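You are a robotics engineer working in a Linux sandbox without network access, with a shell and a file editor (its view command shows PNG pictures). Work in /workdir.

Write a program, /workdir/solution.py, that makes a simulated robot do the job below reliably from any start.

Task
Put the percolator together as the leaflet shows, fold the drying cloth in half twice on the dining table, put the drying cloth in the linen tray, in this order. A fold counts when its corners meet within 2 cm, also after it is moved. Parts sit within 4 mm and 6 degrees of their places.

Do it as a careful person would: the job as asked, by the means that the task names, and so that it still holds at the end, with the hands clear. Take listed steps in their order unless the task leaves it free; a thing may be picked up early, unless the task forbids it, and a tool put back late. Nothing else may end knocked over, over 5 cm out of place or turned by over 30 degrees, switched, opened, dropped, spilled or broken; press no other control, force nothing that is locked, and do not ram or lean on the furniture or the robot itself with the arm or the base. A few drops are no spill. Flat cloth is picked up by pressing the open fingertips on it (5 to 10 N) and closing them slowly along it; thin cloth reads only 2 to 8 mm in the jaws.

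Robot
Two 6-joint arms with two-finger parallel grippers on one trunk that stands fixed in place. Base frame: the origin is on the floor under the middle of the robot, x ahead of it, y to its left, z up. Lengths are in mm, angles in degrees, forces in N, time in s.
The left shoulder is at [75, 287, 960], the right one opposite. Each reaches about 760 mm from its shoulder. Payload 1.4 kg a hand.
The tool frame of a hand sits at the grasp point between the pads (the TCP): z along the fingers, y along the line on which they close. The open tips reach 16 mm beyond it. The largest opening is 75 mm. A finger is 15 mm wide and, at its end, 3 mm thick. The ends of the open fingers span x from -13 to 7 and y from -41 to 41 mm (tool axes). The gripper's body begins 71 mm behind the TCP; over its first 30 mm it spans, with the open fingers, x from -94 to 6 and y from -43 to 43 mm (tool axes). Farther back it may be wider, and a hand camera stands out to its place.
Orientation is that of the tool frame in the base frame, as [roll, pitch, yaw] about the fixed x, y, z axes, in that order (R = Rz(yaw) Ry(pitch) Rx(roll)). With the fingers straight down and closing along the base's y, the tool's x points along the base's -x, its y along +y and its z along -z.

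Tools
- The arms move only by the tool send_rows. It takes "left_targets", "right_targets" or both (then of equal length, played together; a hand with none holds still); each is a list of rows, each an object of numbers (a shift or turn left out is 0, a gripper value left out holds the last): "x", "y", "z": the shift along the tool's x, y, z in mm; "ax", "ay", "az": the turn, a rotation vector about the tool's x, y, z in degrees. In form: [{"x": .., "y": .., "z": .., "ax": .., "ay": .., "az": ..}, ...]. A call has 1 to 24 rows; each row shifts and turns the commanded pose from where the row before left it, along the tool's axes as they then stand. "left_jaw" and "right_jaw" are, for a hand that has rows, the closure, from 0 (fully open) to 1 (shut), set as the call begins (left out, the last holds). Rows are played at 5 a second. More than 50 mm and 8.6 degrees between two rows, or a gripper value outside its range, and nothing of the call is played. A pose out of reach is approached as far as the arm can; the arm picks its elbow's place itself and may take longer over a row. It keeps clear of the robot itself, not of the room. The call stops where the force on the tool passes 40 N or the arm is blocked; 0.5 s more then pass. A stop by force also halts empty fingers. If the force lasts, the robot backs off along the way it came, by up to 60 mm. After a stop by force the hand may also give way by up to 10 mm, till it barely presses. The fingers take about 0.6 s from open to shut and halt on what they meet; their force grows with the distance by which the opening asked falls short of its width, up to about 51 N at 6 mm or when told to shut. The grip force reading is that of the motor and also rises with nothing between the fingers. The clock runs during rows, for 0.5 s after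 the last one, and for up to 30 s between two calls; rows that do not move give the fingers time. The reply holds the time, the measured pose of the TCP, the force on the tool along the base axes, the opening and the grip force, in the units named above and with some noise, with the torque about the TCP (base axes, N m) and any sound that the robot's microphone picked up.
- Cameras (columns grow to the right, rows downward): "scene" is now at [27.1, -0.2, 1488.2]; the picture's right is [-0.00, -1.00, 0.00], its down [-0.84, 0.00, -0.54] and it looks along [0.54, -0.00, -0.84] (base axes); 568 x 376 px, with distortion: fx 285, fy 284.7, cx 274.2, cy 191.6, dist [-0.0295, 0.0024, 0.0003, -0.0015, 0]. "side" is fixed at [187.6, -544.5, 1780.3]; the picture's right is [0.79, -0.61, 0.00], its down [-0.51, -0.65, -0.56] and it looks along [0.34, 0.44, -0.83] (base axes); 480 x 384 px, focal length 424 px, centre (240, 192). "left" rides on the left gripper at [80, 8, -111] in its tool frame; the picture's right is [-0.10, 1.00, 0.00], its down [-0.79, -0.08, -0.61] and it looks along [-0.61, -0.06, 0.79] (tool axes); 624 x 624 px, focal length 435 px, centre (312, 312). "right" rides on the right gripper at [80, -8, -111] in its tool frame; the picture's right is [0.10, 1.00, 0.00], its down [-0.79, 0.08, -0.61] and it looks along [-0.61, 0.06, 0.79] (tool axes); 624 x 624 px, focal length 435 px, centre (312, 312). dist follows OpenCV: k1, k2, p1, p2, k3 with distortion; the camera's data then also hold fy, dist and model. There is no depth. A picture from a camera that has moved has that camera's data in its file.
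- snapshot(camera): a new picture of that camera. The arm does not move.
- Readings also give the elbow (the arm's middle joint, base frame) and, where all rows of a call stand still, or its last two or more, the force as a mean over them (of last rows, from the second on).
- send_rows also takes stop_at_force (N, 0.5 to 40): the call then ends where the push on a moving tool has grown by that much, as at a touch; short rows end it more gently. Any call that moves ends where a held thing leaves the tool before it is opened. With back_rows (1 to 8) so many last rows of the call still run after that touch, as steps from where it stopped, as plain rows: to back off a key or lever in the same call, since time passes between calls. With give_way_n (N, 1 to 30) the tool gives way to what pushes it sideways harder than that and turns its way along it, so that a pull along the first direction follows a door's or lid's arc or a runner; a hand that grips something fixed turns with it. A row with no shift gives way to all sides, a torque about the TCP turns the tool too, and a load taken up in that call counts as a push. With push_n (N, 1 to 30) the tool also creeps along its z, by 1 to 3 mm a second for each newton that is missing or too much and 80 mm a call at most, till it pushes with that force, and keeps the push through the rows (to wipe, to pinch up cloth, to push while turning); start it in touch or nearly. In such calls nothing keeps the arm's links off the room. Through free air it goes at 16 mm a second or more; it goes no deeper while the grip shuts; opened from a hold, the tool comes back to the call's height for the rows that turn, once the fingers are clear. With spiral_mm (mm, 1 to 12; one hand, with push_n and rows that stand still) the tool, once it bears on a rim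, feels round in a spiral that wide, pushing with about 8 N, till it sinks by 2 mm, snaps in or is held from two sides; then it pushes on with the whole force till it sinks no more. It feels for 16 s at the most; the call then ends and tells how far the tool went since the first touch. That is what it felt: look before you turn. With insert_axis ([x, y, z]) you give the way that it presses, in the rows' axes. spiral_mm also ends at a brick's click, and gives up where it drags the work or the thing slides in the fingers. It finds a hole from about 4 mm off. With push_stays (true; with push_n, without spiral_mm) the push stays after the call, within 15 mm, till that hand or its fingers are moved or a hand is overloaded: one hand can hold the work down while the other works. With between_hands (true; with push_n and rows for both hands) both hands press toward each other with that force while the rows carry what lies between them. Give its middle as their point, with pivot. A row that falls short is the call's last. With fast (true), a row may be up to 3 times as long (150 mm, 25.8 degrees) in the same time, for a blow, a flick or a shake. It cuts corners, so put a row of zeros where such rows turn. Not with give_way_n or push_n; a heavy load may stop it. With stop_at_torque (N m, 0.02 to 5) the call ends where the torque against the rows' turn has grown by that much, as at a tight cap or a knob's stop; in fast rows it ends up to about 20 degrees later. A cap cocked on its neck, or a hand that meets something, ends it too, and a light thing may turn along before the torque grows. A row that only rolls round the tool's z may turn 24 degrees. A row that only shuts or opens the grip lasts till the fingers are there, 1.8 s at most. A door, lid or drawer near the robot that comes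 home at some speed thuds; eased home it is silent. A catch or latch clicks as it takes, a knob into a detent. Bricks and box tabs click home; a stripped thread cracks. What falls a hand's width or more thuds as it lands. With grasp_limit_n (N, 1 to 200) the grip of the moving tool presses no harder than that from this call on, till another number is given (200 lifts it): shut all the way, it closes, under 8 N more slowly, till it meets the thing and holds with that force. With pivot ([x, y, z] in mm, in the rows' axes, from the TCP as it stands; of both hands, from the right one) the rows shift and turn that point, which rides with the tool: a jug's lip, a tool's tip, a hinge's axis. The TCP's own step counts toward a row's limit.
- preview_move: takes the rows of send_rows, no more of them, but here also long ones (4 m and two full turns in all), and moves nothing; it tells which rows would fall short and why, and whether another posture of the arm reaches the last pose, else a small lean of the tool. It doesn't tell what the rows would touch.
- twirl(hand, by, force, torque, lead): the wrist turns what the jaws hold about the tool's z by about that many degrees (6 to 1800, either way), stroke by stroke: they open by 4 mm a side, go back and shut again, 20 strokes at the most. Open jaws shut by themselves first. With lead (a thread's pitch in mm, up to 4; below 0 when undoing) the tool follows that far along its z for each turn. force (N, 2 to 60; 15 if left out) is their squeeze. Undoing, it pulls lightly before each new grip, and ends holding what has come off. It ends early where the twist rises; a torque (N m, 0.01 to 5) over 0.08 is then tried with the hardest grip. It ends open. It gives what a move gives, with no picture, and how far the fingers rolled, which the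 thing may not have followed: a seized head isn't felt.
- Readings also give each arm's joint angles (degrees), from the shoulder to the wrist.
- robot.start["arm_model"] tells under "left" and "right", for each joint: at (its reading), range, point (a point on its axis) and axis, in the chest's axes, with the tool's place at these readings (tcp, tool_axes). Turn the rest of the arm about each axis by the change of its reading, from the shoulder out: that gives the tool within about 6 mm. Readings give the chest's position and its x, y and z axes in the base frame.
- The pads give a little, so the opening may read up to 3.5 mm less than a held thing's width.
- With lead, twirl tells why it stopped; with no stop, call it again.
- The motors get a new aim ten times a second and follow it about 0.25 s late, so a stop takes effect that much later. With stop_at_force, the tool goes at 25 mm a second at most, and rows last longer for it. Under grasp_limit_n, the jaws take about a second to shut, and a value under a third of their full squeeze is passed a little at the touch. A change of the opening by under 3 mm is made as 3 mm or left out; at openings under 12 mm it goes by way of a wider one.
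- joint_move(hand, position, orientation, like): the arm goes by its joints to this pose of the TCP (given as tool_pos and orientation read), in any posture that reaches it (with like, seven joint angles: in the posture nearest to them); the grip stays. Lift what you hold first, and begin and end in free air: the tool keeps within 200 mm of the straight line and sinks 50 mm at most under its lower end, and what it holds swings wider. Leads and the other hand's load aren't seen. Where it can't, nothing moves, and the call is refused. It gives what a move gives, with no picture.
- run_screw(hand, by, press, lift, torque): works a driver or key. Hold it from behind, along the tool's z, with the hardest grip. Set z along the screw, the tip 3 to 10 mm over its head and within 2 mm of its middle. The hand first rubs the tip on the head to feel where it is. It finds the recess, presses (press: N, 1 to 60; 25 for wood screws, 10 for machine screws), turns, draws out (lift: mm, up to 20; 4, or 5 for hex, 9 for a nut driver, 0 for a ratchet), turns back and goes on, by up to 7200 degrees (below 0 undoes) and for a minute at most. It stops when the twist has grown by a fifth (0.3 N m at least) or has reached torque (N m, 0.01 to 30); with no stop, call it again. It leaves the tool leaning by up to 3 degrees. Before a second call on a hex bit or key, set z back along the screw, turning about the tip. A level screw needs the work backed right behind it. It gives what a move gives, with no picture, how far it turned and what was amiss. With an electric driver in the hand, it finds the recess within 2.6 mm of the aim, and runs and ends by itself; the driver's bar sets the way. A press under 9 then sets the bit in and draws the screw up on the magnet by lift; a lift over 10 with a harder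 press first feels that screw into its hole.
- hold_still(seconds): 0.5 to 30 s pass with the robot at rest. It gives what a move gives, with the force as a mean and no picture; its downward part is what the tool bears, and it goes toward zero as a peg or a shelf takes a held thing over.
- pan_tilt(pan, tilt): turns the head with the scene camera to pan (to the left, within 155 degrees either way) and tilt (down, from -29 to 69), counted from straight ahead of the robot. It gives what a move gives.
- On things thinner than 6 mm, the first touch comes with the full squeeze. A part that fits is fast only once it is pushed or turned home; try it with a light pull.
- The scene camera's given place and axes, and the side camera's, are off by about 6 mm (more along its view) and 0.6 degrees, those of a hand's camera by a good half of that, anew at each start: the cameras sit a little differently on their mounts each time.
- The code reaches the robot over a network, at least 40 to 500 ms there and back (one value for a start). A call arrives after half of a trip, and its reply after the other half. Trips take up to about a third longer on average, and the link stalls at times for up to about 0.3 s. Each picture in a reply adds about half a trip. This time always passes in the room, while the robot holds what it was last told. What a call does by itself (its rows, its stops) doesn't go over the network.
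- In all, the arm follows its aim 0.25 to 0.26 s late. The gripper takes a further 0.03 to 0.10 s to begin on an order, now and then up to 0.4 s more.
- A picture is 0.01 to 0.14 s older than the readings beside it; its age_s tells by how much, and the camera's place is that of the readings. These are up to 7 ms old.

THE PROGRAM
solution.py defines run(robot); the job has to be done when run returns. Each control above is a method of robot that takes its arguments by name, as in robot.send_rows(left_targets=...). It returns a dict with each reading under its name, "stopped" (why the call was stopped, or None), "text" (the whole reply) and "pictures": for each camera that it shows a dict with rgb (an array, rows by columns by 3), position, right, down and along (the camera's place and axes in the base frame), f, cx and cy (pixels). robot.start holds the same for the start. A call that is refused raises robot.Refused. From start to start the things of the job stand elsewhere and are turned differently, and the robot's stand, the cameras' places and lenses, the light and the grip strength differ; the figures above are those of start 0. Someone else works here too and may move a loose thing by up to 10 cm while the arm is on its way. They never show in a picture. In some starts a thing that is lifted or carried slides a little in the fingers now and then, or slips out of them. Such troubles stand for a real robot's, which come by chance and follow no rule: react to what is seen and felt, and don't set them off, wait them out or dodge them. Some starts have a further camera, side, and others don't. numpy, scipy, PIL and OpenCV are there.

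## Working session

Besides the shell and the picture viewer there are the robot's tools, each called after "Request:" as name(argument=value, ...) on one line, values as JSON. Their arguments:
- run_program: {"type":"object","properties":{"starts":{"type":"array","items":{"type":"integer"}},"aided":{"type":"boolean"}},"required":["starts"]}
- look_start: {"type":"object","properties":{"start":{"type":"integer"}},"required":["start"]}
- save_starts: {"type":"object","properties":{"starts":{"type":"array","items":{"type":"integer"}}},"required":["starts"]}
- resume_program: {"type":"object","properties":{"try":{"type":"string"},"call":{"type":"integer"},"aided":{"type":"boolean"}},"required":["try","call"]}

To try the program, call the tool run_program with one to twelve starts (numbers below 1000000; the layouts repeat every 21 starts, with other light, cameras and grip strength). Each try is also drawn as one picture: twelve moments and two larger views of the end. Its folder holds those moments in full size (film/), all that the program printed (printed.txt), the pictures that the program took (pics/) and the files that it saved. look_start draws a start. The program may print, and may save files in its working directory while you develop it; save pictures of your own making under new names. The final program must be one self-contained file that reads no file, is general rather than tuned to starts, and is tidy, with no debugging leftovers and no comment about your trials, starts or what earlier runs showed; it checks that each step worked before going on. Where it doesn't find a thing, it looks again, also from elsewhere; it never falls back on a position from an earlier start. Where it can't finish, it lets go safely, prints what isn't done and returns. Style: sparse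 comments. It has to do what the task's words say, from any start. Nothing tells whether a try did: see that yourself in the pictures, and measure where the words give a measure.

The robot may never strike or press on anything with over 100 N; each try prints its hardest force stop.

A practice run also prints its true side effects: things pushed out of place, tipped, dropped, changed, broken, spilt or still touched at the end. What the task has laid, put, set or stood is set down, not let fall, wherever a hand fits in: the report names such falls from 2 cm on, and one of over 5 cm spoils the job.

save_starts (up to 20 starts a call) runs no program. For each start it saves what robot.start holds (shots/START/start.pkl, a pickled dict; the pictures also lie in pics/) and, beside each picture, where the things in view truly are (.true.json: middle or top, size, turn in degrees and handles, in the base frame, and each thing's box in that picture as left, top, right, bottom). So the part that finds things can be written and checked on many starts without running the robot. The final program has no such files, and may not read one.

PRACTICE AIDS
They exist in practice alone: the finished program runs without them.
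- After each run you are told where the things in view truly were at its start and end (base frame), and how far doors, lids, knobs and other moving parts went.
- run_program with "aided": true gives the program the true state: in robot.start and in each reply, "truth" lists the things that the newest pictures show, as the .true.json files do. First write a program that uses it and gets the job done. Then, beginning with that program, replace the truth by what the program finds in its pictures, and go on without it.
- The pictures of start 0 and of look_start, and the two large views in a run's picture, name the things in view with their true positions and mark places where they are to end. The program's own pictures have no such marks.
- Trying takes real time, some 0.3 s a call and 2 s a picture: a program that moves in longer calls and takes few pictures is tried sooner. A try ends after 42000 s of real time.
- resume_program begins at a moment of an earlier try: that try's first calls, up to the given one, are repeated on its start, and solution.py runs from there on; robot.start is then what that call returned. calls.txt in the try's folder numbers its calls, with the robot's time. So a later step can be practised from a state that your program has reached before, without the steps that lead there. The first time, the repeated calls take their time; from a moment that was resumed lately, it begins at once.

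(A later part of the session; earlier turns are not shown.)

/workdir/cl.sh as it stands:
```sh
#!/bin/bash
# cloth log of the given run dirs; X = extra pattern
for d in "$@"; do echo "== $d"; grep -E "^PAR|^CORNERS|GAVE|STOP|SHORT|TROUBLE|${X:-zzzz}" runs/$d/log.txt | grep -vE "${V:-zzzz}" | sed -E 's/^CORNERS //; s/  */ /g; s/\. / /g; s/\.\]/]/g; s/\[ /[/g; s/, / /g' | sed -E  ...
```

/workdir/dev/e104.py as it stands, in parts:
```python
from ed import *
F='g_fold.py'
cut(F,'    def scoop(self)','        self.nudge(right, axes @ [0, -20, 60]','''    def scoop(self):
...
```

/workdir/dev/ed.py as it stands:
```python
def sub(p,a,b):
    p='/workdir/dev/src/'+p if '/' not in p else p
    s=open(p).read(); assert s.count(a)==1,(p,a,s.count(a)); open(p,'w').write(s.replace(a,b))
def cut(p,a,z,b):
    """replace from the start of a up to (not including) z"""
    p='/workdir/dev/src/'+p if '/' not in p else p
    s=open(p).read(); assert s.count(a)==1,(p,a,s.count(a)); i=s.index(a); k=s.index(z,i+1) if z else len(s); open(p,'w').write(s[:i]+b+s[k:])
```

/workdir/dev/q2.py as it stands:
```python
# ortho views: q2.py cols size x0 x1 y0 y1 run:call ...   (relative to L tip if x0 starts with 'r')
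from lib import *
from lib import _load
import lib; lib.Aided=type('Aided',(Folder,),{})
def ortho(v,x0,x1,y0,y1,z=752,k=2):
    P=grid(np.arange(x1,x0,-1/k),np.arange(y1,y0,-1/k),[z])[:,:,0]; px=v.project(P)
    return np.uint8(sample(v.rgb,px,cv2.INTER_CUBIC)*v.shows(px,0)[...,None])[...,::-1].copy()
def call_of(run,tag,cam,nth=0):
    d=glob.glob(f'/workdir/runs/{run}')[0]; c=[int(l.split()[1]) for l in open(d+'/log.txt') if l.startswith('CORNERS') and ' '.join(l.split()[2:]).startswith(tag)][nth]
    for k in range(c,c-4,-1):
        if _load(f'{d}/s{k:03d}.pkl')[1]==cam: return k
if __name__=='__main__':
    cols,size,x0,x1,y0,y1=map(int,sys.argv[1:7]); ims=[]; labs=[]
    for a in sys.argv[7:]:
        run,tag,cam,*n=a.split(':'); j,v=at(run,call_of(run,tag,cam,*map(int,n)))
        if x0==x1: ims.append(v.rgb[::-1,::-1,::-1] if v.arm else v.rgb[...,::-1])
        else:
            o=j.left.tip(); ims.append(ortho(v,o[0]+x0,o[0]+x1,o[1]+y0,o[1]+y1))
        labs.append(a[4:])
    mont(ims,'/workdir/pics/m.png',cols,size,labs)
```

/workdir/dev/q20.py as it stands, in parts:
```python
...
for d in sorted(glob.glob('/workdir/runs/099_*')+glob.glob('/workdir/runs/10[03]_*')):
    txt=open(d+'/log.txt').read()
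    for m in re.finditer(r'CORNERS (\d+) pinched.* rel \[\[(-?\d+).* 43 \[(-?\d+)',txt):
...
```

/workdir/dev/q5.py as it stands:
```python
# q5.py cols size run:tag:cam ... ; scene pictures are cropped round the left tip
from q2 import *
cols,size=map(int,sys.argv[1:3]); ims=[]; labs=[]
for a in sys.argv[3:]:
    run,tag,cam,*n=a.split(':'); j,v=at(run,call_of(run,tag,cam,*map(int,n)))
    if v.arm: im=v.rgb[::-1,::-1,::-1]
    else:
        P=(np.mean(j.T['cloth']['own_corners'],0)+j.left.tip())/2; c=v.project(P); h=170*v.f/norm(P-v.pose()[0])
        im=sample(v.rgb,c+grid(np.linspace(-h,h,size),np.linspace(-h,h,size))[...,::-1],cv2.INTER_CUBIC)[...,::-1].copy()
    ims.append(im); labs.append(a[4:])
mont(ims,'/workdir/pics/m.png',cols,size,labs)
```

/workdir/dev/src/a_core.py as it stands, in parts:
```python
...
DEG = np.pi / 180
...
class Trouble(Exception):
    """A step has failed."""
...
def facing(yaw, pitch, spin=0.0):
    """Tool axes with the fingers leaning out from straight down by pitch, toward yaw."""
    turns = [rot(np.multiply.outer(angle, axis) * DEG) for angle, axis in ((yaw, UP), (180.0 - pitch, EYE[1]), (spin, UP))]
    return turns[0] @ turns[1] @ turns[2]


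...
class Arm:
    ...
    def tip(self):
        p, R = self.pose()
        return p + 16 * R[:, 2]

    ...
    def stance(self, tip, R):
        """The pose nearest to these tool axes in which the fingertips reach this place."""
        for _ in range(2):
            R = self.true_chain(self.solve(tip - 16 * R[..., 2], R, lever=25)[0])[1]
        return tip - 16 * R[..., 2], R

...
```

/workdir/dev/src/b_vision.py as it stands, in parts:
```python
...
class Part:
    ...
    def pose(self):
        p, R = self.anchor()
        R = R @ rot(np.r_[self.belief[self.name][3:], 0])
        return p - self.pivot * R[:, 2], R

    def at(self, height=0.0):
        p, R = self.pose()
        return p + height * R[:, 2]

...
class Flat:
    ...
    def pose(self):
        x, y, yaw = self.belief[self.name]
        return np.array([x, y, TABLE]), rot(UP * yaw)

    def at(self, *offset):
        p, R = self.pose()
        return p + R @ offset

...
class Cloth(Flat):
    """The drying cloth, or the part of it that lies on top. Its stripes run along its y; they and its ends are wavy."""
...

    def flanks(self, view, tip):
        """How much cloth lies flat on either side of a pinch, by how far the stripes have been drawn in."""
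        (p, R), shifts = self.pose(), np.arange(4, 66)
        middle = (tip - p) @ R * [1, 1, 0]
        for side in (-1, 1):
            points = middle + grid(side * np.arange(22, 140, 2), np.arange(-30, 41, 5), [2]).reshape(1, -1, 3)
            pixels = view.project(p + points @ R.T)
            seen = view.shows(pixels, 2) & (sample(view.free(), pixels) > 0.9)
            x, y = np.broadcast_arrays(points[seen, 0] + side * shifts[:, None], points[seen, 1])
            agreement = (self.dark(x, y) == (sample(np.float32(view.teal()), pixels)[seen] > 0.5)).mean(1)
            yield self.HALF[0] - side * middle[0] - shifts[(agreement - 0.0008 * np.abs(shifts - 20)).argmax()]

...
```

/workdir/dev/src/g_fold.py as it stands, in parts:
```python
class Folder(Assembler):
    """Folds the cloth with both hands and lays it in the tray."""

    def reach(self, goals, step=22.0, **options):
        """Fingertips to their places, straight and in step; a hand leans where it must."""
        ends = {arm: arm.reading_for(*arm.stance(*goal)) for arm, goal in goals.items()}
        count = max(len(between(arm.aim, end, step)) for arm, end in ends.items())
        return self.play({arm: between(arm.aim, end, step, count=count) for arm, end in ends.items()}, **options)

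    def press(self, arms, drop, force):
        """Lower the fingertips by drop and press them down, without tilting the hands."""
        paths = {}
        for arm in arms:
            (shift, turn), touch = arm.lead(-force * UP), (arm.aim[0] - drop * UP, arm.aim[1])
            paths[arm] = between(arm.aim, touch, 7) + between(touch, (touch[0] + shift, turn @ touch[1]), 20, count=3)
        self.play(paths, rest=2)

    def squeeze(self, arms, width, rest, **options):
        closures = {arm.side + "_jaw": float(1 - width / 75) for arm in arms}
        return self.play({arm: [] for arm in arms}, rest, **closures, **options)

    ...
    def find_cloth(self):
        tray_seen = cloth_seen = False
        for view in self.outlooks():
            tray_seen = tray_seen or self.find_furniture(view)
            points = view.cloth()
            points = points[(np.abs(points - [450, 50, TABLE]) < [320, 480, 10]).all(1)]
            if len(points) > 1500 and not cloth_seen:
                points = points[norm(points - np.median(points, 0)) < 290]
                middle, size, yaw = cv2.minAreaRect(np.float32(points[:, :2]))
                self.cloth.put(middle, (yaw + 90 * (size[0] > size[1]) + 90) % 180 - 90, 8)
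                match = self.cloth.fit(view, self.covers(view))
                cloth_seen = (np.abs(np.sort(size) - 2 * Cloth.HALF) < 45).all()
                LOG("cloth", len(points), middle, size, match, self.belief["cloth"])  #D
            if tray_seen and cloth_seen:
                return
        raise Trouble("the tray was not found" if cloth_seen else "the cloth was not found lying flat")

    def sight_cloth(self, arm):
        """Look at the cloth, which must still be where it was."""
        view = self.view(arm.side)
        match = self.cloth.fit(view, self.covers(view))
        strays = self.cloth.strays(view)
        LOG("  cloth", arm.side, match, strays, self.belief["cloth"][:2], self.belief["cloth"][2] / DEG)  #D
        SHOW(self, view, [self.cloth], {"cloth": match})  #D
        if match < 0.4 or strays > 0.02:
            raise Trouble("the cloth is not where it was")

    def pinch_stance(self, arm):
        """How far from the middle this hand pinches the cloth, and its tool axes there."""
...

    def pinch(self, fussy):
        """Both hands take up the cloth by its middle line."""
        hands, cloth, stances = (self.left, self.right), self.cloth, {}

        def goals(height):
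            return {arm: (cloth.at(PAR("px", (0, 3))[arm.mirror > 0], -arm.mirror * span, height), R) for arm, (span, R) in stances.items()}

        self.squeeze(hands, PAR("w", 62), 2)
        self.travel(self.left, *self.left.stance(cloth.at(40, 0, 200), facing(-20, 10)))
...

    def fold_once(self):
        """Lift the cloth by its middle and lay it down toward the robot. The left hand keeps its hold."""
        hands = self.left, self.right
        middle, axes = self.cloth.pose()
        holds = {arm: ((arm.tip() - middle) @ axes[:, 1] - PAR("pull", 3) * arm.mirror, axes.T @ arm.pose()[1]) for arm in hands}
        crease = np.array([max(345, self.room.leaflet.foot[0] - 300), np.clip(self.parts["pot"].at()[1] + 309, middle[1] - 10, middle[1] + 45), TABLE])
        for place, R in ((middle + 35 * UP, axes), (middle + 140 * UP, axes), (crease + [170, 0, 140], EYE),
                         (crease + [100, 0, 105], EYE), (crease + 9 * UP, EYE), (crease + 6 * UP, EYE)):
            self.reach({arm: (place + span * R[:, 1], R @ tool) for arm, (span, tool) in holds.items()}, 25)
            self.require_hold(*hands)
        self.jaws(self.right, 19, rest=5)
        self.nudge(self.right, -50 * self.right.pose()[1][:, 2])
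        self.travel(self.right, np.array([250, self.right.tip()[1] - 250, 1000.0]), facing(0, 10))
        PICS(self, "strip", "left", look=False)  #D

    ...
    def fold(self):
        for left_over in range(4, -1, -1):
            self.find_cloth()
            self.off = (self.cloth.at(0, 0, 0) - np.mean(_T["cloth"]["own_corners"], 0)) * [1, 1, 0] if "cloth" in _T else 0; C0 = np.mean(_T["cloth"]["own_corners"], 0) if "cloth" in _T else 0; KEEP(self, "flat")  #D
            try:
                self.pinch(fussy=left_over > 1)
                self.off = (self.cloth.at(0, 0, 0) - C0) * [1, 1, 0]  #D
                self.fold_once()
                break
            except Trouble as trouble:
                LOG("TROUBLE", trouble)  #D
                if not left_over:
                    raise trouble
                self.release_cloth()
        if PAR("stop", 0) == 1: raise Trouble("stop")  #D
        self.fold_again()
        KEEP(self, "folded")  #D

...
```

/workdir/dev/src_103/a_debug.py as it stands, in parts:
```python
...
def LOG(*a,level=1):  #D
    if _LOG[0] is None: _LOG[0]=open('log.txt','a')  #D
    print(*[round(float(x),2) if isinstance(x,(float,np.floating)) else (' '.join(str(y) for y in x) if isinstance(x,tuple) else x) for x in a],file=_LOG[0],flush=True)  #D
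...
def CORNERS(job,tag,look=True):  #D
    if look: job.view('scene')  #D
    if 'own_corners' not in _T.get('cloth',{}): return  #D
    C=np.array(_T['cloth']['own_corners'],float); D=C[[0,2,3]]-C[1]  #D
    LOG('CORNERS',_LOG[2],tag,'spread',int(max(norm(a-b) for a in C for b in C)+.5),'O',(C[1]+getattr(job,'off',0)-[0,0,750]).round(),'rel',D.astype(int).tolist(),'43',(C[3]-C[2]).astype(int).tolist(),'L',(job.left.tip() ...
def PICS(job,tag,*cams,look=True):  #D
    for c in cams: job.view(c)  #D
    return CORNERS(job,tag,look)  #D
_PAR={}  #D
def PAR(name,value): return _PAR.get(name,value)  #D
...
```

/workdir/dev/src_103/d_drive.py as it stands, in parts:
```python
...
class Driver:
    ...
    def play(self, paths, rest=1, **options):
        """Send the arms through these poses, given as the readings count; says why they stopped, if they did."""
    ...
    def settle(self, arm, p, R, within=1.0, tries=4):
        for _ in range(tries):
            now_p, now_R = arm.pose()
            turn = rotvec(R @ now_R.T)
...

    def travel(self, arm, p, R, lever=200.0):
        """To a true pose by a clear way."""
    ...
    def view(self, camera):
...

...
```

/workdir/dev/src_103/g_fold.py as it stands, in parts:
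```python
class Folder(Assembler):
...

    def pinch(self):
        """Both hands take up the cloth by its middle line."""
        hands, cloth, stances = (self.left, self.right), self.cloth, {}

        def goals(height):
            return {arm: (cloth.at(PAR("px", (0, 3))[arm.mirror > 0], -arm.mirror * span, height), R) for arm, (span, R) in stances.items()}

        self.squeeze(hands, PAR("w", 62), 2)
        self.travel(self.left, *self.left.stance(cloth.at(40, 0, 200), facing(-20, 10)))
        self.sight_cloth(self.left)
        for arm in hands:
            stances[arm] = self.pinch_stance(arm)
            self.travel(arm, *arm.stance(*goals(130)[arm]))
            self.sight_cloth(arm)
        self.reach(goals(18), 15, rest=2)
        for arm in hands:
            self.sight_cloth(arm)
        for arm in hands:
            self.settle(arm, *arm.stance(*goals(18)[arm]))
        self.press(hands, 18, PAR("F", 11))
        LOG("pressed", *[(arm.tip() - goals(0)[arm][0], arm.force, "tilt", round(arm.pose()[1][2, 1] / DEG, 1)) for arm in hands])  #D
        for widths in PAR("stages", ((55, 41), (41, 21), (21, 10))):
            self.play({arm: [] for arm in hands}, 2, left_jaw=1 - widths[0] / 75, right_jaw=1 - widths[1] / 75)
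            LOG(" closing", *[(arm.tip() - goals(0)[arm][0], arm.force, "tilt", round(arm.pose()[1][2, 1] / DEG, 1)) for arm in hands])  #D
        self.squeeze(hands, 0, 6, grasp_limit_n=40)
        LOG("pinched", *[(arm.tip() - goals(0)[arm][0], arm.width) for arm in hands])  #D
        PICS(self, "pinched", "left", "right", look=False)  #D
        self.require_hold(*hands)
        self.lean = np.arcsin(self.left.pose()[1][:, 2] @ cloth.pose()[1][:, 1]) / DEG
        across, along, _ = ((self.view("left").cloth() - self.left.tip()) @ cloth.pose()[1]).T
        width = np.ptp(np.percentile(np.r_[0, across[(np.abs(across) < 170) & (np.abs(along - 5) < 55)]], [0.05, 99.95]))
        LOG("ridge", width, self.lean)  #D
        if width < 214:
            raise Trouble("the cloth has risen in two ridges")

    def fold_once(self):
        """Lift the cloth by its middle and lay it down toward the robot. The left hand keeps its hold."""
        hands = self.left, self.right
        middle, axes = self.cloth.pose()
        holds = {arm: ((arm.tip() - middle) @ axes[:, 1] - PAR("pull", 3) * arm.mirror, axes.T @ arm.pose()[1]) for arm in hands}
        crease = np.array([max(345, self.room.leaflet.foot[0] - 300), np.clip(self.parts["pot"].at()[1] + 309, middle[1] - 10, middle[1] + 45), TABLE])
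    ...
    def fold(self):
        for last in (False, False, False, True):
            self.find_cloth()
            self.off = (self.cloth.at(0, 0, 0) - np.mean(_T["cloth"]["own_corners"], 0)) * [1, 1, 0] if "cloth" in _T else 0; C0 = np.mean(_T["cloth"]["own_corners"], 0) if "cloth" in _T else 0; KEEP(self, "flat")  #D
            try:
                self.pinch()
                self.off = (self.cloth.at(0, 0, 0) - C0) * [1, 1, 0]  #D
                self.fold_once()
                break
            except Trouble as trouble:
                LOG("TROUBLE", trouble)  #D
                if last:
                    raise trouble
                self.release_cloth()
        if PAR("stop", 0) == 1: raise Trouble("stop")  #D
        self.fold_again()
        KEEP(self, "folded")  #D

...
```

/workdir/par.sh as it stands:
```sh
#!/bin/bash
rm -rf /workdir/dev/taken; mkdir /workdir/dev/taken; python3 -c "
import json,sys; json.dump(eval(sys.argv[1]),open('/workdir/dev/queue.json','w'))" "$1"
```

```bash
cd /workdir/dev && cat > e105.py <<'EOF'
from ed import *
f='g_fold.py'
sub(f,'''    """Folds the cloth with both hands and lays it in the tray."""
''','''    """Folds the cloth with both hands and lays it in the tray."""

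    ridged = False
''')
sub(f,"2 * Cloth.HALF) < 45).all()","2 * Cloth.HALF) < 45 + 25 * self.ridged).all()")
sub(f,'''        if match < 0.4 or strays > 0.02:
            raise Trouble("the cloth is not where it was")
''','''        if match < 0.4 and not self.ridged or strays > 0.02:
            raise Trouble("the cloth is not where it was")
        return view
''')
cut(f,"    def pinch(self, fussy):","    def fold_once(self):",'''    def pinch(self):
        """Both hands take up the cloth by its middle line. A pinch that is undone leaves a low ridge there."""
        hands, cloth, stances, again = (self.left, self.right), self.cloth, {}, self.ridged
        middles = {self.left: 0.0, self.right: 3.0}

        def goals(height):
            return {arm: (cloth.at(middles[arm], -arm.mirror * span, height), R) for arm, (span, R) in stances.items()}

        self.squeeze(hands, 41 if again else 62, 2)
        self.travel(self.left, *self.left.stance(cloth.at(40, 0, 200), facing(-20, 10)))
        self.sight_cloth(self.left)
        for arm in hands:
            stances[arm] = self.pinch_stance(arm)
            self.travel(arm, *arm.stance(*goals(130)[arm]))
            self.sight_cloth(arm)
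        self.reach(goals(18), 15, rest=2)
        views = {arm: self.sight_cloth(arm) for arm in hands}
        for arm in hands:
            if again:
                near, far = cloth.flanks(views[arm], goals(0)[arm][0], np.arange(-9, 29))
                middles[arm] += (far - near) / 2
                LOG("centre", near, far, middles[arm])  #D
            self.settle(arm, *arm.stance(*goals(18)[arm]))
        self.press(hands, 18, 11)
        self.ridged = True
        LOG("pressed", *[(arm.tip() - goals(0)[arm][0], arm.force, "tilt", round(arm.pose()[1][2, 1] / DEG, 1)) for arm in hands])  #D
        for left, right in ((55, 41), (41, 21), (21, 21))[again:]:
            self.play({arm: [] for arm in hands}, 2, left_jaw=1 - left / 75, right_jaw=1 - right / 75)
        self.squeeze(hands, 0, 6, grasp_limit_n=40)
        LOG("pinched", *[(arm.tip() - goals(0)[arm][0], arm.width) for arm in hands])  #D
        self.lean = np.arcsin(self.left.pose()[1][:, 2] @ cloth.pose()[1][:, 1]) / DEG
        flanks = [length for arm in hands for length in cloth.flanks(self.view(arm.side), arm.tip(), np.arange(4, 66))]
        CORNERS(self, "pinched", False); LOG("flanks", np.array(flanks), self.lean)  #D
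        if PAR("redo", 0): _PAR["redo"] -= 1; flanks = [0]  #D
        if min(flanks) < 109 and not again or not all(1.2 < arm.width < 3.3 for arm in hands):
            for width in (21, 41, 62, 75):
                self.squeeze(hands, width, 2)
            self.reach(goals(25), 15)
            PICS(self, "spread", "left", "right", look=False)  #D
            raise Trouble("the cloth has not risen in one ridge")

''')
sub(f,"self.pinch(fussy=left_over > 1)","self.pinch()")
f='b_vision.py'
sub(f,'''    def flanks(self, view, tip):
        """How much cloth lies flat on either side of a pinch, by how far the stripes have been drawn in."""
        (p, R), shifts = self.pose(), np.arange(4, 66)
''','''    def flanks(self, view, tip, shifts):
        """How much cloth lies flat on either side of a ridge, by how far the stripes have been drawn in."""
        p, R = self.pose()
''')
sub(f,"0.0008 * np.abs(shifts - 20)","0.0008 * np.abs(shifts - shifts[16])")
EOF
python3 e105.py && python3 build.py && cd .. && ./par.sh "{'all':{'fake':1,'redo':1},'*':[{}]}" && sed -n '/^class Flat/,/^class Cloth/p' dev/src/b_vision.py
```

```text
1995 lines
class Flat:
    """A thing that lies flat on the table."""

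    def __init__(self, name, belief):
        self.name, self.belief, self.known = name, belief, False
        belief.reset(name, 0, np.ones(3))

    def put(self, place, yaw, spread):
        self.known = True
        self.belief.reset(self.name, [*place[:2], yaw * DEG], [spread, spread, spread / 250])

    def pose(self):
        x, y, yaw = self.belief[self.name]
        return np.array([x, y, TABLE]), rot(UP * yaw)

    def at(self, *offset):
        p, R = self.pose()
        return p + R @ offset

    def twist(self):
        return self.belief.place(self.name, twists(self.pose()[0], EYE)[:, [0, 1, 5]])


class Cloth(Flat):
```

Request:
run_program(starts=[102,103,118], aided=true)

```text
start 102: the program ran to its end; ended at 229 s after 125 calls; force stops 0; side effects: none; picture: runs/105_start102/film.png
truly, at the start (base frame, mm): coffee pot middle [437.0, -325.0, 807.0], turned 0.0 degrees; pump stem middle [499.0, -453.0, 815.0], turned -41.0 degrees; copper spring middle [386.0, -228.0, 760.0], turned 151.0 degrees; coffee filter cup middle [295.0, -472.0, 770.0], turned 66.0 degrees; spreader plate middle [260.0, -292.0, 757.0], turned 141.0 degrees; coffee pot lid middle [645.0, -385.0, 773.0], turned 121.0 degrees; amber knob middle [284.0, -394.0, 765.0], turned 105.0 degrees; drying cloth middle [454.0, -6.0, 751.0], its own corners [[299.0, -206.0, 751.0], [580.0, -217.0, 751.0], [602.0, 185.0, 751.0], [320.0, 196.0, 751.0]], 100% lying open; dining table top [521.0, -20.0, 750.0], turned -90.0 degrees; linen tray top [509.0, 374.0, 757.0], turned -81.0 degrees
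truly, at the end (base frame, mm): coffee pot middle [434.0, -329.0, 807.0], turned 2.0 degrees; pump stem middle [499.0, -453.0, 815.0], turned -41.0 degrees; copper spring middle [386.0, -228.0, 760.0], turned 151.0 degrees; coffee filter cup middle [295.0, -472.0, 770.0], turned 66.0 degrees; spreader plate middle [260.0, -292.0, 757.0], turned 141.0 degrees; coffee pot lid middle [645.0, -385.0, 773.0], turned 121.0 degrees; amber knob middle [284.0, -394.0, 765.0], turned 105.0 degrees; drying cloth middle [401.0, -64.0, 760.0], its own corners [[439.0, -151.0, 751.0], [445.0, -148.0, 753.0], [406.0, -85.0, 753.0], [411.0, -97.0, 754.0]], 26% lying open; dining table top [521.0, -20.0, 750.0], turned -90.0 degrees; linen tray top [509.0, 374.0, 757.0], turned -81.0 degrees; linen tray middle [509.0, 374.0, 765.0], turned -81.0 degrees
Stopped: the fingers do not hold the cloth. Not done: fold the cloth twice; put the cloth in the tray.

start 103: the program ran to its end; ended at 337 s after 181 calls; force stops 0; side effects: none; picture: runs/105_start103/film.png
truly, at the start (base frame, mm): coffee pot middle [526.0, -344.0, 807.0], turned 17.0 degrees; pump stem middle [431.0, -492.0, 815.0], turned 76.0 degrees; copper spring middle [631.0, -187.0, 760.0], turned 167.0 degrees; coffee filter cup middle [322.0, -528.0, 770.0], turned -69.0 degrees; spreader plate middle [339.0, -305.0, 757.0], turned -98.0 degrees; coffee pot lid middle [626.0, -494.0, 773.0], turned -91.0 degrees; amber knob middle [329.0, -422.0, 765.0], turned -71.0 degrees; drying cloth middle [458.0, -64.0, 751.0], its own corners [[320.0, -275.0, 751.0], [601.0, -264.0, 751.0], [590.0, 139.0, 751.0], [309.0, 127.0, 751.0]], 100% lying open; dining table top [571.0, -70.0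, 750.0], turned -90.0 degrees; linen tray top [527.0, 277.0, 757.0], turned -95.0 degrees; linen tray middle [527.0, 277.0, 765.0], turned -95.0 degrees
truly, at the end (base frame, mm): coffee pot middle [526.0, -344.0, 807.0], turned 17.0 degrees; pump stem middle [431.0, -492.0, 815.0], turned 76.0 degrees; copper spring middle [631.0, -187.0, 760.0], turned 167.0 degrees; coffee filter cup middle [322.0, -528.0, 770.0], turned -69.0 degrees; spreader plate middle [339.0, -305.0, 757.0], turned -98.0 degrees; coffee pot lid middle [626.0, -494.0, 773.0], turned -91.0 degrees; amber knob middle [329.0, -422.0, 765.0], turned -71.0 degrees; drying cloth middle [519.0, 293.0, 762.0], its own corners [[627.0, 337.0, 758.0], [616.0, 345.0, 760.0], [619.0, 348.0, 761.0], [622.0, 351.0, 763.0]], 27% lying open; dining table top [571.0, -70.0, 750.0], turned -90.0 degrees; linen tray top [527.0, 277.0, 757.0], turned -95.0 degrees
Done.

start 118: the program ran to its end; ended at 246 s after 144 calls; force stops 0; side effects: none; picture: runs/105_start118/film.png
truly, at the start (base frame, mm): coffee pot middle [439.0, -365.0, 807.0], turned 0.0 degrees; pump stem middle [422.0, -497.0, 815.0], turned -149.0 degrees; copper spring middle [591.0, -331.0, 760.0], turned -139.0 degrees; coffee filter cup middle [297.0, -524.0, 770.0], turned -81.0 degrees; spreader plate middle [298.0, -348.0, 757.0], turned -81.0 degrees; coffee pot lid middle [688.0, -450.0, 773.0], turned 131.0 degrees; amber knob middle [305.0, -447.0, 765.0], turned 81.0 degrees; drying cloth middle [438.0, -80.0, 751.0], its own corners [[284.0, -280.0, 751.0], [564.0, -290.0, 751.0], [586.0, 112.0, 751.0], [304.0, 122.0, 751.0]], 100% lying open; dining table top [521.0, -70.0, 750.0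], turned -90.0 degrees; linen tray top [467.0, 276.0, 757.0], turned -96.0 degrees; linen tray middle [467.0, 276.0, 765.0], turned -96.0 degrees
truly, at the end (base frame, mm): coffee pot middle [438.0, -370.0, 807.0], turned 6.0 degrees; pump stem middle [422.0, -497.0, 815.0], turned -149.0 degrees; copper spring middle [591.0, -331.0, 760.0], turned -139.0 degrees; coffee filter cup middle [297.0, -524.0, 770.0], turned -81.0 degrees; spreader plate middle [298.0, -348.0, 757.0], turned -81.0 degrees; coffee pot lid middle [688.0, -450.0, 773.0], turned 131.0 degrees; amber knob middle [305.0, -447.0, 765.0], turned 81.0 degrees; drying cloth middle [391.0, -93.0, 760.0], its own corners [[468.0, -165.0, 751.0], [468.0, -157.0, 753.0], [436.0, -162.0, 753.0], [439.0, -164.0, 753.0]], 23% lying open; dining table top [521.0, -70.0, 750.0], turned -90.0 degrees; linen tray middle [467.0, 276.0, 765.0], turned -96.0 degrees; leaflet middle [722.0, -108.0, 883.0], turned -89.0 degrees
Stopped: the corners of the cloth do not meet. Not done: put the cloth in the tray.
```

```bash
cd /workdir; W=170 X="^flanks|^centre|^  cloth|^held|^lying|^flap|^pinched|^length" ./cl.sh 105_start102 105_start103 105_start118 | grep -v "^ cloth"
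```

```text
== 105_start102
PAR 18 {'fake': 1 'redo': 1}
pinched [-1.26 -0.72 -3.28] 2.0 [-3.69 -2.46 -0.18] 2.0
42 pinched spread 471 O [553 -217 1] rel [[-237 7 0] [22 400 0] [-216 410 0]] 43 [-238 10 0]
flanks [120.39 114.61 118.78 116.22] 0.48
SHORT left hand out of reach approached as far as the arm can: row 1 (row 1: the arm can't take that pose from this posture; short by 0.0 mm and 5.0 degrees)
49 spread spread 488 O [550 -224 1] rel [[-268 28 0] [50 398 0] [-229 420 0]] 43 [-279 22 0]
TROUBLE the cloth has not risen in one ridge
centre 140.5 138.5 -1.0
centre 131.5 136.5 5.5
pinched [0.28 1.3 -2.64] 1.9 [-2.52 -0.26 0.51] 2.0
80 pinched spread 473 O [544 -219 1] rel [[-235 23 0] [52 399 2] [-186 423 0]] 43 [-238 24 -2]
flanks [120.65 117.35 119.97 117.03] -0.35
90 strip spread 406 O [467 -208 3] rel [[-4 -4 -2] [-5 402 0] [-12 396 -2]] 43 [-7 -6 -2]
flap [459.16 -129.51 750 ] 4.0 0.89
96 turned spread 222 O [455 -132 3] rel [[-5 -5 -2] [-97 160 114] [-83 160 108]] 43 [14 0 -6]
lying [457.09 -133.79 750 ] 92.63 hang [-61.82 -72.87 -68.66]
111 held spread 235 O [443 -144 3] rel [[-6 -3 -2] [-37 211 91] [-24 194 99]] 43 [13 -17 8]
held [28.5 0 -9.5] 3.4 [-48.47 4.2 38.79] [-29.27 5.67 26.5 ]
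GAVE UP the fingers do not hold the cloth
SHORT right hand out of reach approached as far as the arm can: row 4 (row 4: joint 6 at its end (1 is at the shoulder); short by 11.0 mm and 0.0 degrees)
== 105_start103
PAR 19 {'fake': 1 'redo': 1}
pinched [0.58 0.67 -1.67] 2.0 [-0.1 0.59 -0.75] 2.0
59 pinched spread 471 O [577 -267 1] rel [[-236 -11 0] [-12 403 0] [-248 391 0]] 43 [-236 -12 0]
flanks [121.31 115.69 119.43 116.57] -4.9
66 spread spread 489 O [578 -265 1] rel [[-273 -13 0] [-16 403 0] [-289 384 0]] 43 [-273 -19 0]
TROUBLE the cloth has not risen in one ridge
centre 138.5 137.5 -0.5
centre 138.5 136.5 2.0
pinched [1.21 0.62 0.75] 2.0 [1.03 -0.14 0.46] 2.0
96 pinched spread 471 O [576 -258 1] rel [[-236 -14 0] [-16 402 0] [-254 387 0]] 43 [-238 -15 0]
flanks [122.54 116.46 119.32 116.68] -9.73
106 strip spread 408 O [520 -233 3] rel [[-8 -10 -2] [-1 398 0] [-3 393 -2]] 43 [-2 -5 -2]
flap [484.05 -111.99 750 ] -6.0 0.87
112 turned spread 143 O [483 -115 3] rel [[-9 -9 -2] [-14 111 76] [-11 105 77]] 43 [3 -6 1]
lying [483.25 -112.11 750 ] 83.29 hang [-14.05 -85.65 -99.55]
122 held spread 194 O [482 -111 3] rel [[-8 -12 -2] [11 128 130] [8 125 135]] 43 [-3 -3 5]
held [22.5 0 -27.5] 2.7 [22.21 3.12 -21.55] [21.93 0.69 -27.64]
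131 left off spread 35 O [482 -112 3] rel [[-8 -12 -2] [-2 3 26] [-4 0 31]] 43 [-2 -3 5]
flap [494.86 -110.52 750 ] -4.71 0.94
136 folded spread 16 O [482 -112 3] rel [[-8 -12 -2] [2 -3 1] [5 -5 3]] 43 [3 -2 2]
length -3.94 185.17 [-129.86 -3.53] 84.82
149 scooped spread 16 O [482 -112 3] rel [[-8 -12 -2] [1 -3 1] [5 -5 3]] 43 [4 -2 2]
STOP stopped in row 2 (left hand): the held thing left the tool; the commanded pose is now the measured one
156 gripped spread 18 O [483 -110 3] rel [[-8 -13 -2] [2 -3 1] [6 -3 3]] 43 [4 0 2]
161 lifted spread 17 O [491 -88 3] rel [[-7 -12 -2] [2 -3 1] [6 -3 3]] 43 [4 0 2]
163 to 25 -50 spread 17 O [540 84 2] rel [[-7 -13 -1] [2 -3 2] [5 -2 3]] 43 [3 1 1]
165 to 20 0 spread 16 O [589 113 2] rel [[-5 -13 -1] [3 -3 1] [6 -2 2]] 43 [3 1 1]
167 to -5 38 spread 18 O [617 169 34] rel [[-2 -15 -3] [5 0 2] [7 -1 4]] 43 [2 -1 2]
169 to -40 54 spread 15 O [634 234 10] rel [[4 -13 -2] [5 1 1] [7 1 3]] 43 [2 0 2]
179 RESULT spread 16 O [614 343 10] rel [[11 -8 -2] [3 3 1] [6 6 3]] 43 [3 3 2]
== 105_start118
PAR 13 {'fake': 1 'redo': 1}
pinched [2.18 -0.36 -1.04] 2.2 [-0.09 -2.65 2.65] 3.6
45 pinched spread 472 O [534 -292 1] rel [[-231 7 0] [30 400 0] [-209 409 0]] 43 [-239 9 0]
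flanks [121.02 115.98 122.29 109.71] -10.11
52 spread spread 491 O [550 -287 1] rel [[-276 3 0] [11 402 0] [-263 404 0]] 43 [-274 2 0]
TROUBLE the cloth has not risen in one ridge
centre 137.5 138.5 0.5
centre 143.5 134.5 -1.5
pinched [1.1 -0.17 1.09] 2.2 [-0.4 1.73 1.79] 2.2
81 pinched spread 470 O [531 -286 1] rel [[-239 1 0] [12 398 0] [-225 402 0]] 43 [-237 4 0]
flanks [122.36 115.64 121.35 116.65] -14.99
91 strip spread 405 O [470 -253 3] rel [[-2 -8 -2] [2 397 0] [-1 393 -2]] 43 [-3 -4 -2]
SHORT left hand out of reach approached as far as the arm can: row 4 (row 4: joint 4 at its end (1 is at the shoulder); short by 4.0 mm and 7.0 degrees)
SHORT left hand out of reach approached as far as the arm can: row 1 (row 1: joint 4 at its end (1 is at the shoulder); short by 3.0 mm and 4.0 degrees)
SHORT left hand out of reach approached as far as the arm can: row 2 (row 2: joint 4 at its end (1 is at the shoulder); short by 4.0 mm and 4.0 degrees)
flap [451.78 -143.35 750 ] 8.0 0.88
97 turned spread 241 O [450 -150 3] rel [[-1 -8 -2] [16 223 58] [22 225 56]] 43 [6 2 -2]
lying [452.13 -147.76 750 ] 97.33 hang [67.46 -16.11 -112.04]
123 held spread 159 O [439 -127 3] rel [[-2 -8 -2] [-1 98 116] [7 91 119]] 43 [8 -7 3]
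held [43.5 0 -25 ] 2.2 [35.3 1.42 -20.58] [45.37 2.17 -25.06]
SHORT left hand out of reach approached as far as the arm can: row 3 (row 3: the arm would meet the other arm; short by 11.0 mm and 2.0 degrees)
STOP stopped in row 3 (right hand): the arm was blocked (hand on the other arm); the commanded pose is now the measured one
132 left off spread 36 O [467 -158 3] rel [[0 -8 -2] [-25 9 17] [-23 6 21]] 43 [2 -3 4]
SHORT right hand out of reach approached as far as the arm can: row 4 (row 4: joint 6 at its end (1 is at the shoulder); short by 5.0 mm and 0.0 degrees)
flap [484.26 -162.73 750 ] -6.67 0.78
137 folded spread 32 O [467 -159 3] rel [[0 -8 -2] [-32 -5 0] [-29 -7 0]] 43 [3 -2 0]
length -2.24 160.44 [-171.67 -21.78] 83.7
GAVE UP the corners of the cloth do not meet
SHORT left hand out of reach approached as far as the arm can: row 1 (row 1: joint 4 at its end (1 is at the shoulder); short by 11.0 mm and 2.0 degrees)
```

```bash
cd /workdir/dev && python3 q5.py 3 420 105_start102:strip:left 105_start102:turned:scene 105_start102:held:left 105_start118:strip:left 105_start118:turned:scene 105_start103:turned:scene; cd ..; grep -E "^pinch |CORNERS [0-9]+ (strip|turned)" runs/105_*/log.txt runs/103_*/log.txt runs/100_*/log.txt | sed -E 's/runs\///; s/\/log.txt//; s/O \[.* L /L /' | cut -c1-120; grep -h "^lying" runs/099_*/log.txt runs/10[03]_*/log.txt
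```

```text
105_start102:pinch left 156.0 0.0 0.0 44.8 0.0
105_start102:pinch right 156.0 0.0 0.0 14.31 0.0
105_start102:pinch left 156.0 0.0 0.0 43.71 0.0
105_start102:pinch right 156.0 0.0 0.0 19.89 0.0
105_start102:CORNERS 90 strip spread 406 L [344. 140.   9.] 1.9 R [ 253. -431.  234.] 19.0
105_start102:CORNERS 96 turned spread 222 L [427. 100. 183.] 1.9 R [ 253. -431.  234.] 19.0
105_start103:pinch left 156.0 0.0 -5.0 31.67 2.5
105_start103:pinch right 156.0 0.0 0.0 14.4 0.0
105_start103:pinch left 156.0 0.0 -10.0 23.66 5.0
105_start103:pinch right 156.0 0.0 0.0 27.81 0.0
105_start103:CORNERS 106 strip spread 408 L [400. 119.   6.] 2.0 R [ 254. -445.  234.] 19.1
105_start103:CORNERS 112 turned spread 143 L [485.  79. 179.] 2.0 R [ 254. -446.  234.] 19.1
105_start118:pinch left 156.0 0.0 -10.0 25.57 5.0
105_start118:pinch right 156.0 0.0 -10.0 19.09 5.0
105_start118:pinch left 156.0 0.0 -15.0 16.18 7.5
105_start118:pinch right 148.0 0.0 -5.0 13.42 4.9
105_start118:CORNERS 91 strip spread 405 L [350.  98.  10.] 2.2 R [ 254. -451.  232.] 19.1
105_start118:CORNERS 97 turned spread 241 L [402.  90. 172.] 2.2 R [ 254. -451.  232.] 19.1
103_start100:pinch left 156.0 0.0 0.0 35.54 0.0
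103_start100:pinch right 148.0 0.0 -10.0 16.2 7.4
103_start100:CORNERS 281 strip spread 401 L [366. 170.   6.] 1.9 R [ 253. -380.  228.] 19.0
103_start100:CORNERS 287 turned spread 146 L [450. 130. 178.] 1.9 R [ 253. -380.  228.] 19.0
103_start101:pinch left 156.0 0.0 0.0 37.92 0.0
103_start101:pinch right 148.0 0.0 -5.0 16.64 4.9
103_start101:CORNERS 261 strip spread 405 L [394. 210.   8.] 2.0 R [ 255. -352.  235.] 19.0
103_start101:CORNERS 267 turned spread 145 L [478. 171. 181.] 2.0 R [ 254. -351.  235.] 19.0
103_start102:pinch left 156.0 0.0 0.0 44.61 0.0
103_start102:pinch right 156.0 0.0 0.0 14.14 0.0
103_start102:pinch left 156.0 0.0 0.0 44.72 0.0
103_start102:pinch right 156.0 0.0 0.0 15.51 0.0
103_start103:pinch left 156.0 0.0 -10.0 23.46 5.0
103_start103:pinch right 156.0 0.0 0.0 13.43 0.0
103_start103:pinch left 156.0 0.0 -15.0 14.64 7.5
103_start103:pinch right 156.0 0.0 0.0 12.75 0.0
103_start103:pinch left 156.0 -5.0 -5.0 32.89 18.5
103_start103:pinch right 148.0 0.0 0.0 14.4 2.4
103_start103:pinch left 156.0 0.0 -15.0 14.38 7.5
103_start103:pinch right 156.0 0.0 0.0 24.68 0.0
103_start118:pinch left 156.0 0.0 -10.0 25.57 5.0
103_start118:pinch right 156.0 0.0 -10.0 19.98 5.0
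103_start118:CORNERS 244 strip spread 402 L [358.  95.   8.] 2.2 R [ 253. -457.  232.] 18.7
103_start118:CORNERS 250 turned spread 152 L [443.  56. 181.] 2.2 R [ 253. -457.  232.] 18.7
103_start120:pinch left 156.0 0.0 0.0 42.21 0.0
103_start120:pinch right 156.0 0.0 -5.0 13.25 2.5
103_start120:CORNERS 289 strip spread 407 L [344. 114.   5.] 2.0 R [ 251. -450.  228.] 19.0
103_start120:CORNERS 295 turned spread 148 L [426.  75. 176.] 2.0 R [ 251. -450.  228.] 19.0
100_start104:pinch left 156.0 0.0 0.0 35.45 0.0
100_start104:pinch right 156.0 0.0 0.0 16.84 0.0
100_start104:CORNERS 58 strip spread 406 L [386. 136.   6.] 2.1 R [ 253. -431.  229.] 19.1
100_start104:CORNERS 64 turned spread 147 L [470.  96. 179.] 2.0 R [ 253. -431.  229.] 19.1
100_start88:pinch left 156.0 0.0 0.0 33.93 0.0
100_start88:pinch right 156.0 0.0 0.0 18.1 0.0
100_start88:CORNERS 63 strip spread 406 L [348. 190.   6.] 2.2 R [ 255. -377.  230.] 19.2
100_start88:CORNERS 69 turned spread 147 L [431. 151. 177.] 1.9 R [ 255. -376.  230.] 19.2
100_start93:pinch left 156.0 0.0 0.0 29.36 0.0
100_start93:pinch right 156.0 0.0 -10.0 13.21 5.0
100_start93:CORNERS 54 strip spread 393 L [346. 242.   5.] 2.0 R [ 254. -320.  226.] 19.1
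100_start93:CORNERS 60 turned spread 149 L [429. 202. 178.] 2.0 R [ 254. -320.  226.] 19.1
100_start94:pinch left 156.0 0.0 0.0 50.0 0.0
100_start94:pinch right 156.0 0.0 -10.0 16.57 5.0
100_start94:CORNERS 58 strip spread 405 L [345. 298.   8.] 2.1 R [ 254. -256.  235.] 19.0
100_start94:CORNERS 64 turned spread 146 L [430. 258. 184.] 2.0 R [ 254. -256.  234.] 19.0
100_start97:pinch left 156.0 0.0 -10.0 25.57 5.0
100_start97:pinch right 156.0 0.0 -10.0 20.89 5.0
100_start97:CORNERS 75 strip spread 406 L [345. 105.   7.] 2.0 R [ 252. -461.  224.] 19.1
100_start97:CORNERS 81 turned spread 152 L [430.  67. 178.] 2.0 R [ 252. -460.  224.] 19.1
100_start99:pinch left 156.0 0.0 0.0 37.98 0.0
100_start99:pinch right 148.0 0.0 0.0 14.28 2.4
100_start99:CORNERS 75 strip spread 405 L [345. 111.   3.] 2.2 R [ 254. -448.  228.] 19.1
100_start99:CORNERS 81 turned spread 146 L [427.  72. 177.] 2.0 R [ 254. -448.  228.] 19.1
lying [432.35  15.44 750.  ] 83.73 hang [  -0.03  -81.95 -101.54]
lying [467.98  -0.77 750.  ] 85.38 hang [   2.1   -80.34 -101.88]
lying [435.89  57.36 750.  ] 84.38 hang [   3.79  -83.56 -101.53]
lying [ 426.91 -122.9   750.  ] 81.91 hang [-29.56 -84.75 -68.42]
lying [458.76 -56.58 750.  ] 85.07 hang [  -0.38  -81.77 -100.64]
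lying [ 486.14 -129.48  750.  ] 85.55 hang [  -2.8   -77.97 -102.48]
lying [ 474.47 -104.93  750.  ] 84.53 hang [   2.8   -85.35 -102.06]
lying [441.23 -47.32 750.  ] 87.28 hang [   6.71  -83.81 -100.5 ]
lying [433.87   7.06 750.  ] 84.12 hang [  -3.33  -79.57 -102.55]
lying [437.    58.67 750.  ] 84.2 hang [  4.62 -90.39 -97.95]
lying [ 434.38 -130.93  750.  ] 84.22 hang [  -1.29  -80.34 -102.48]
lying [ 434.18 -129.84  750.  ] 83.56 hang [   6.26  -84.66 -101.2 ]
lying [458.58 -68.45 750.  ] 88.45 hang [   1.5   -86.6  -100.86]
lying [482.56 -25.   750.  ] 85.41 hang [  -0.59  -85.21 -100.2 ]
lying [ 421.84 -144.04  750.  ] 72.57 hang [ -23.92  -84.22 -100.62]
lying [ 430.93 -127.11  750.  ] 83.4 hang [   8.89  -80.52 -102.04]
```

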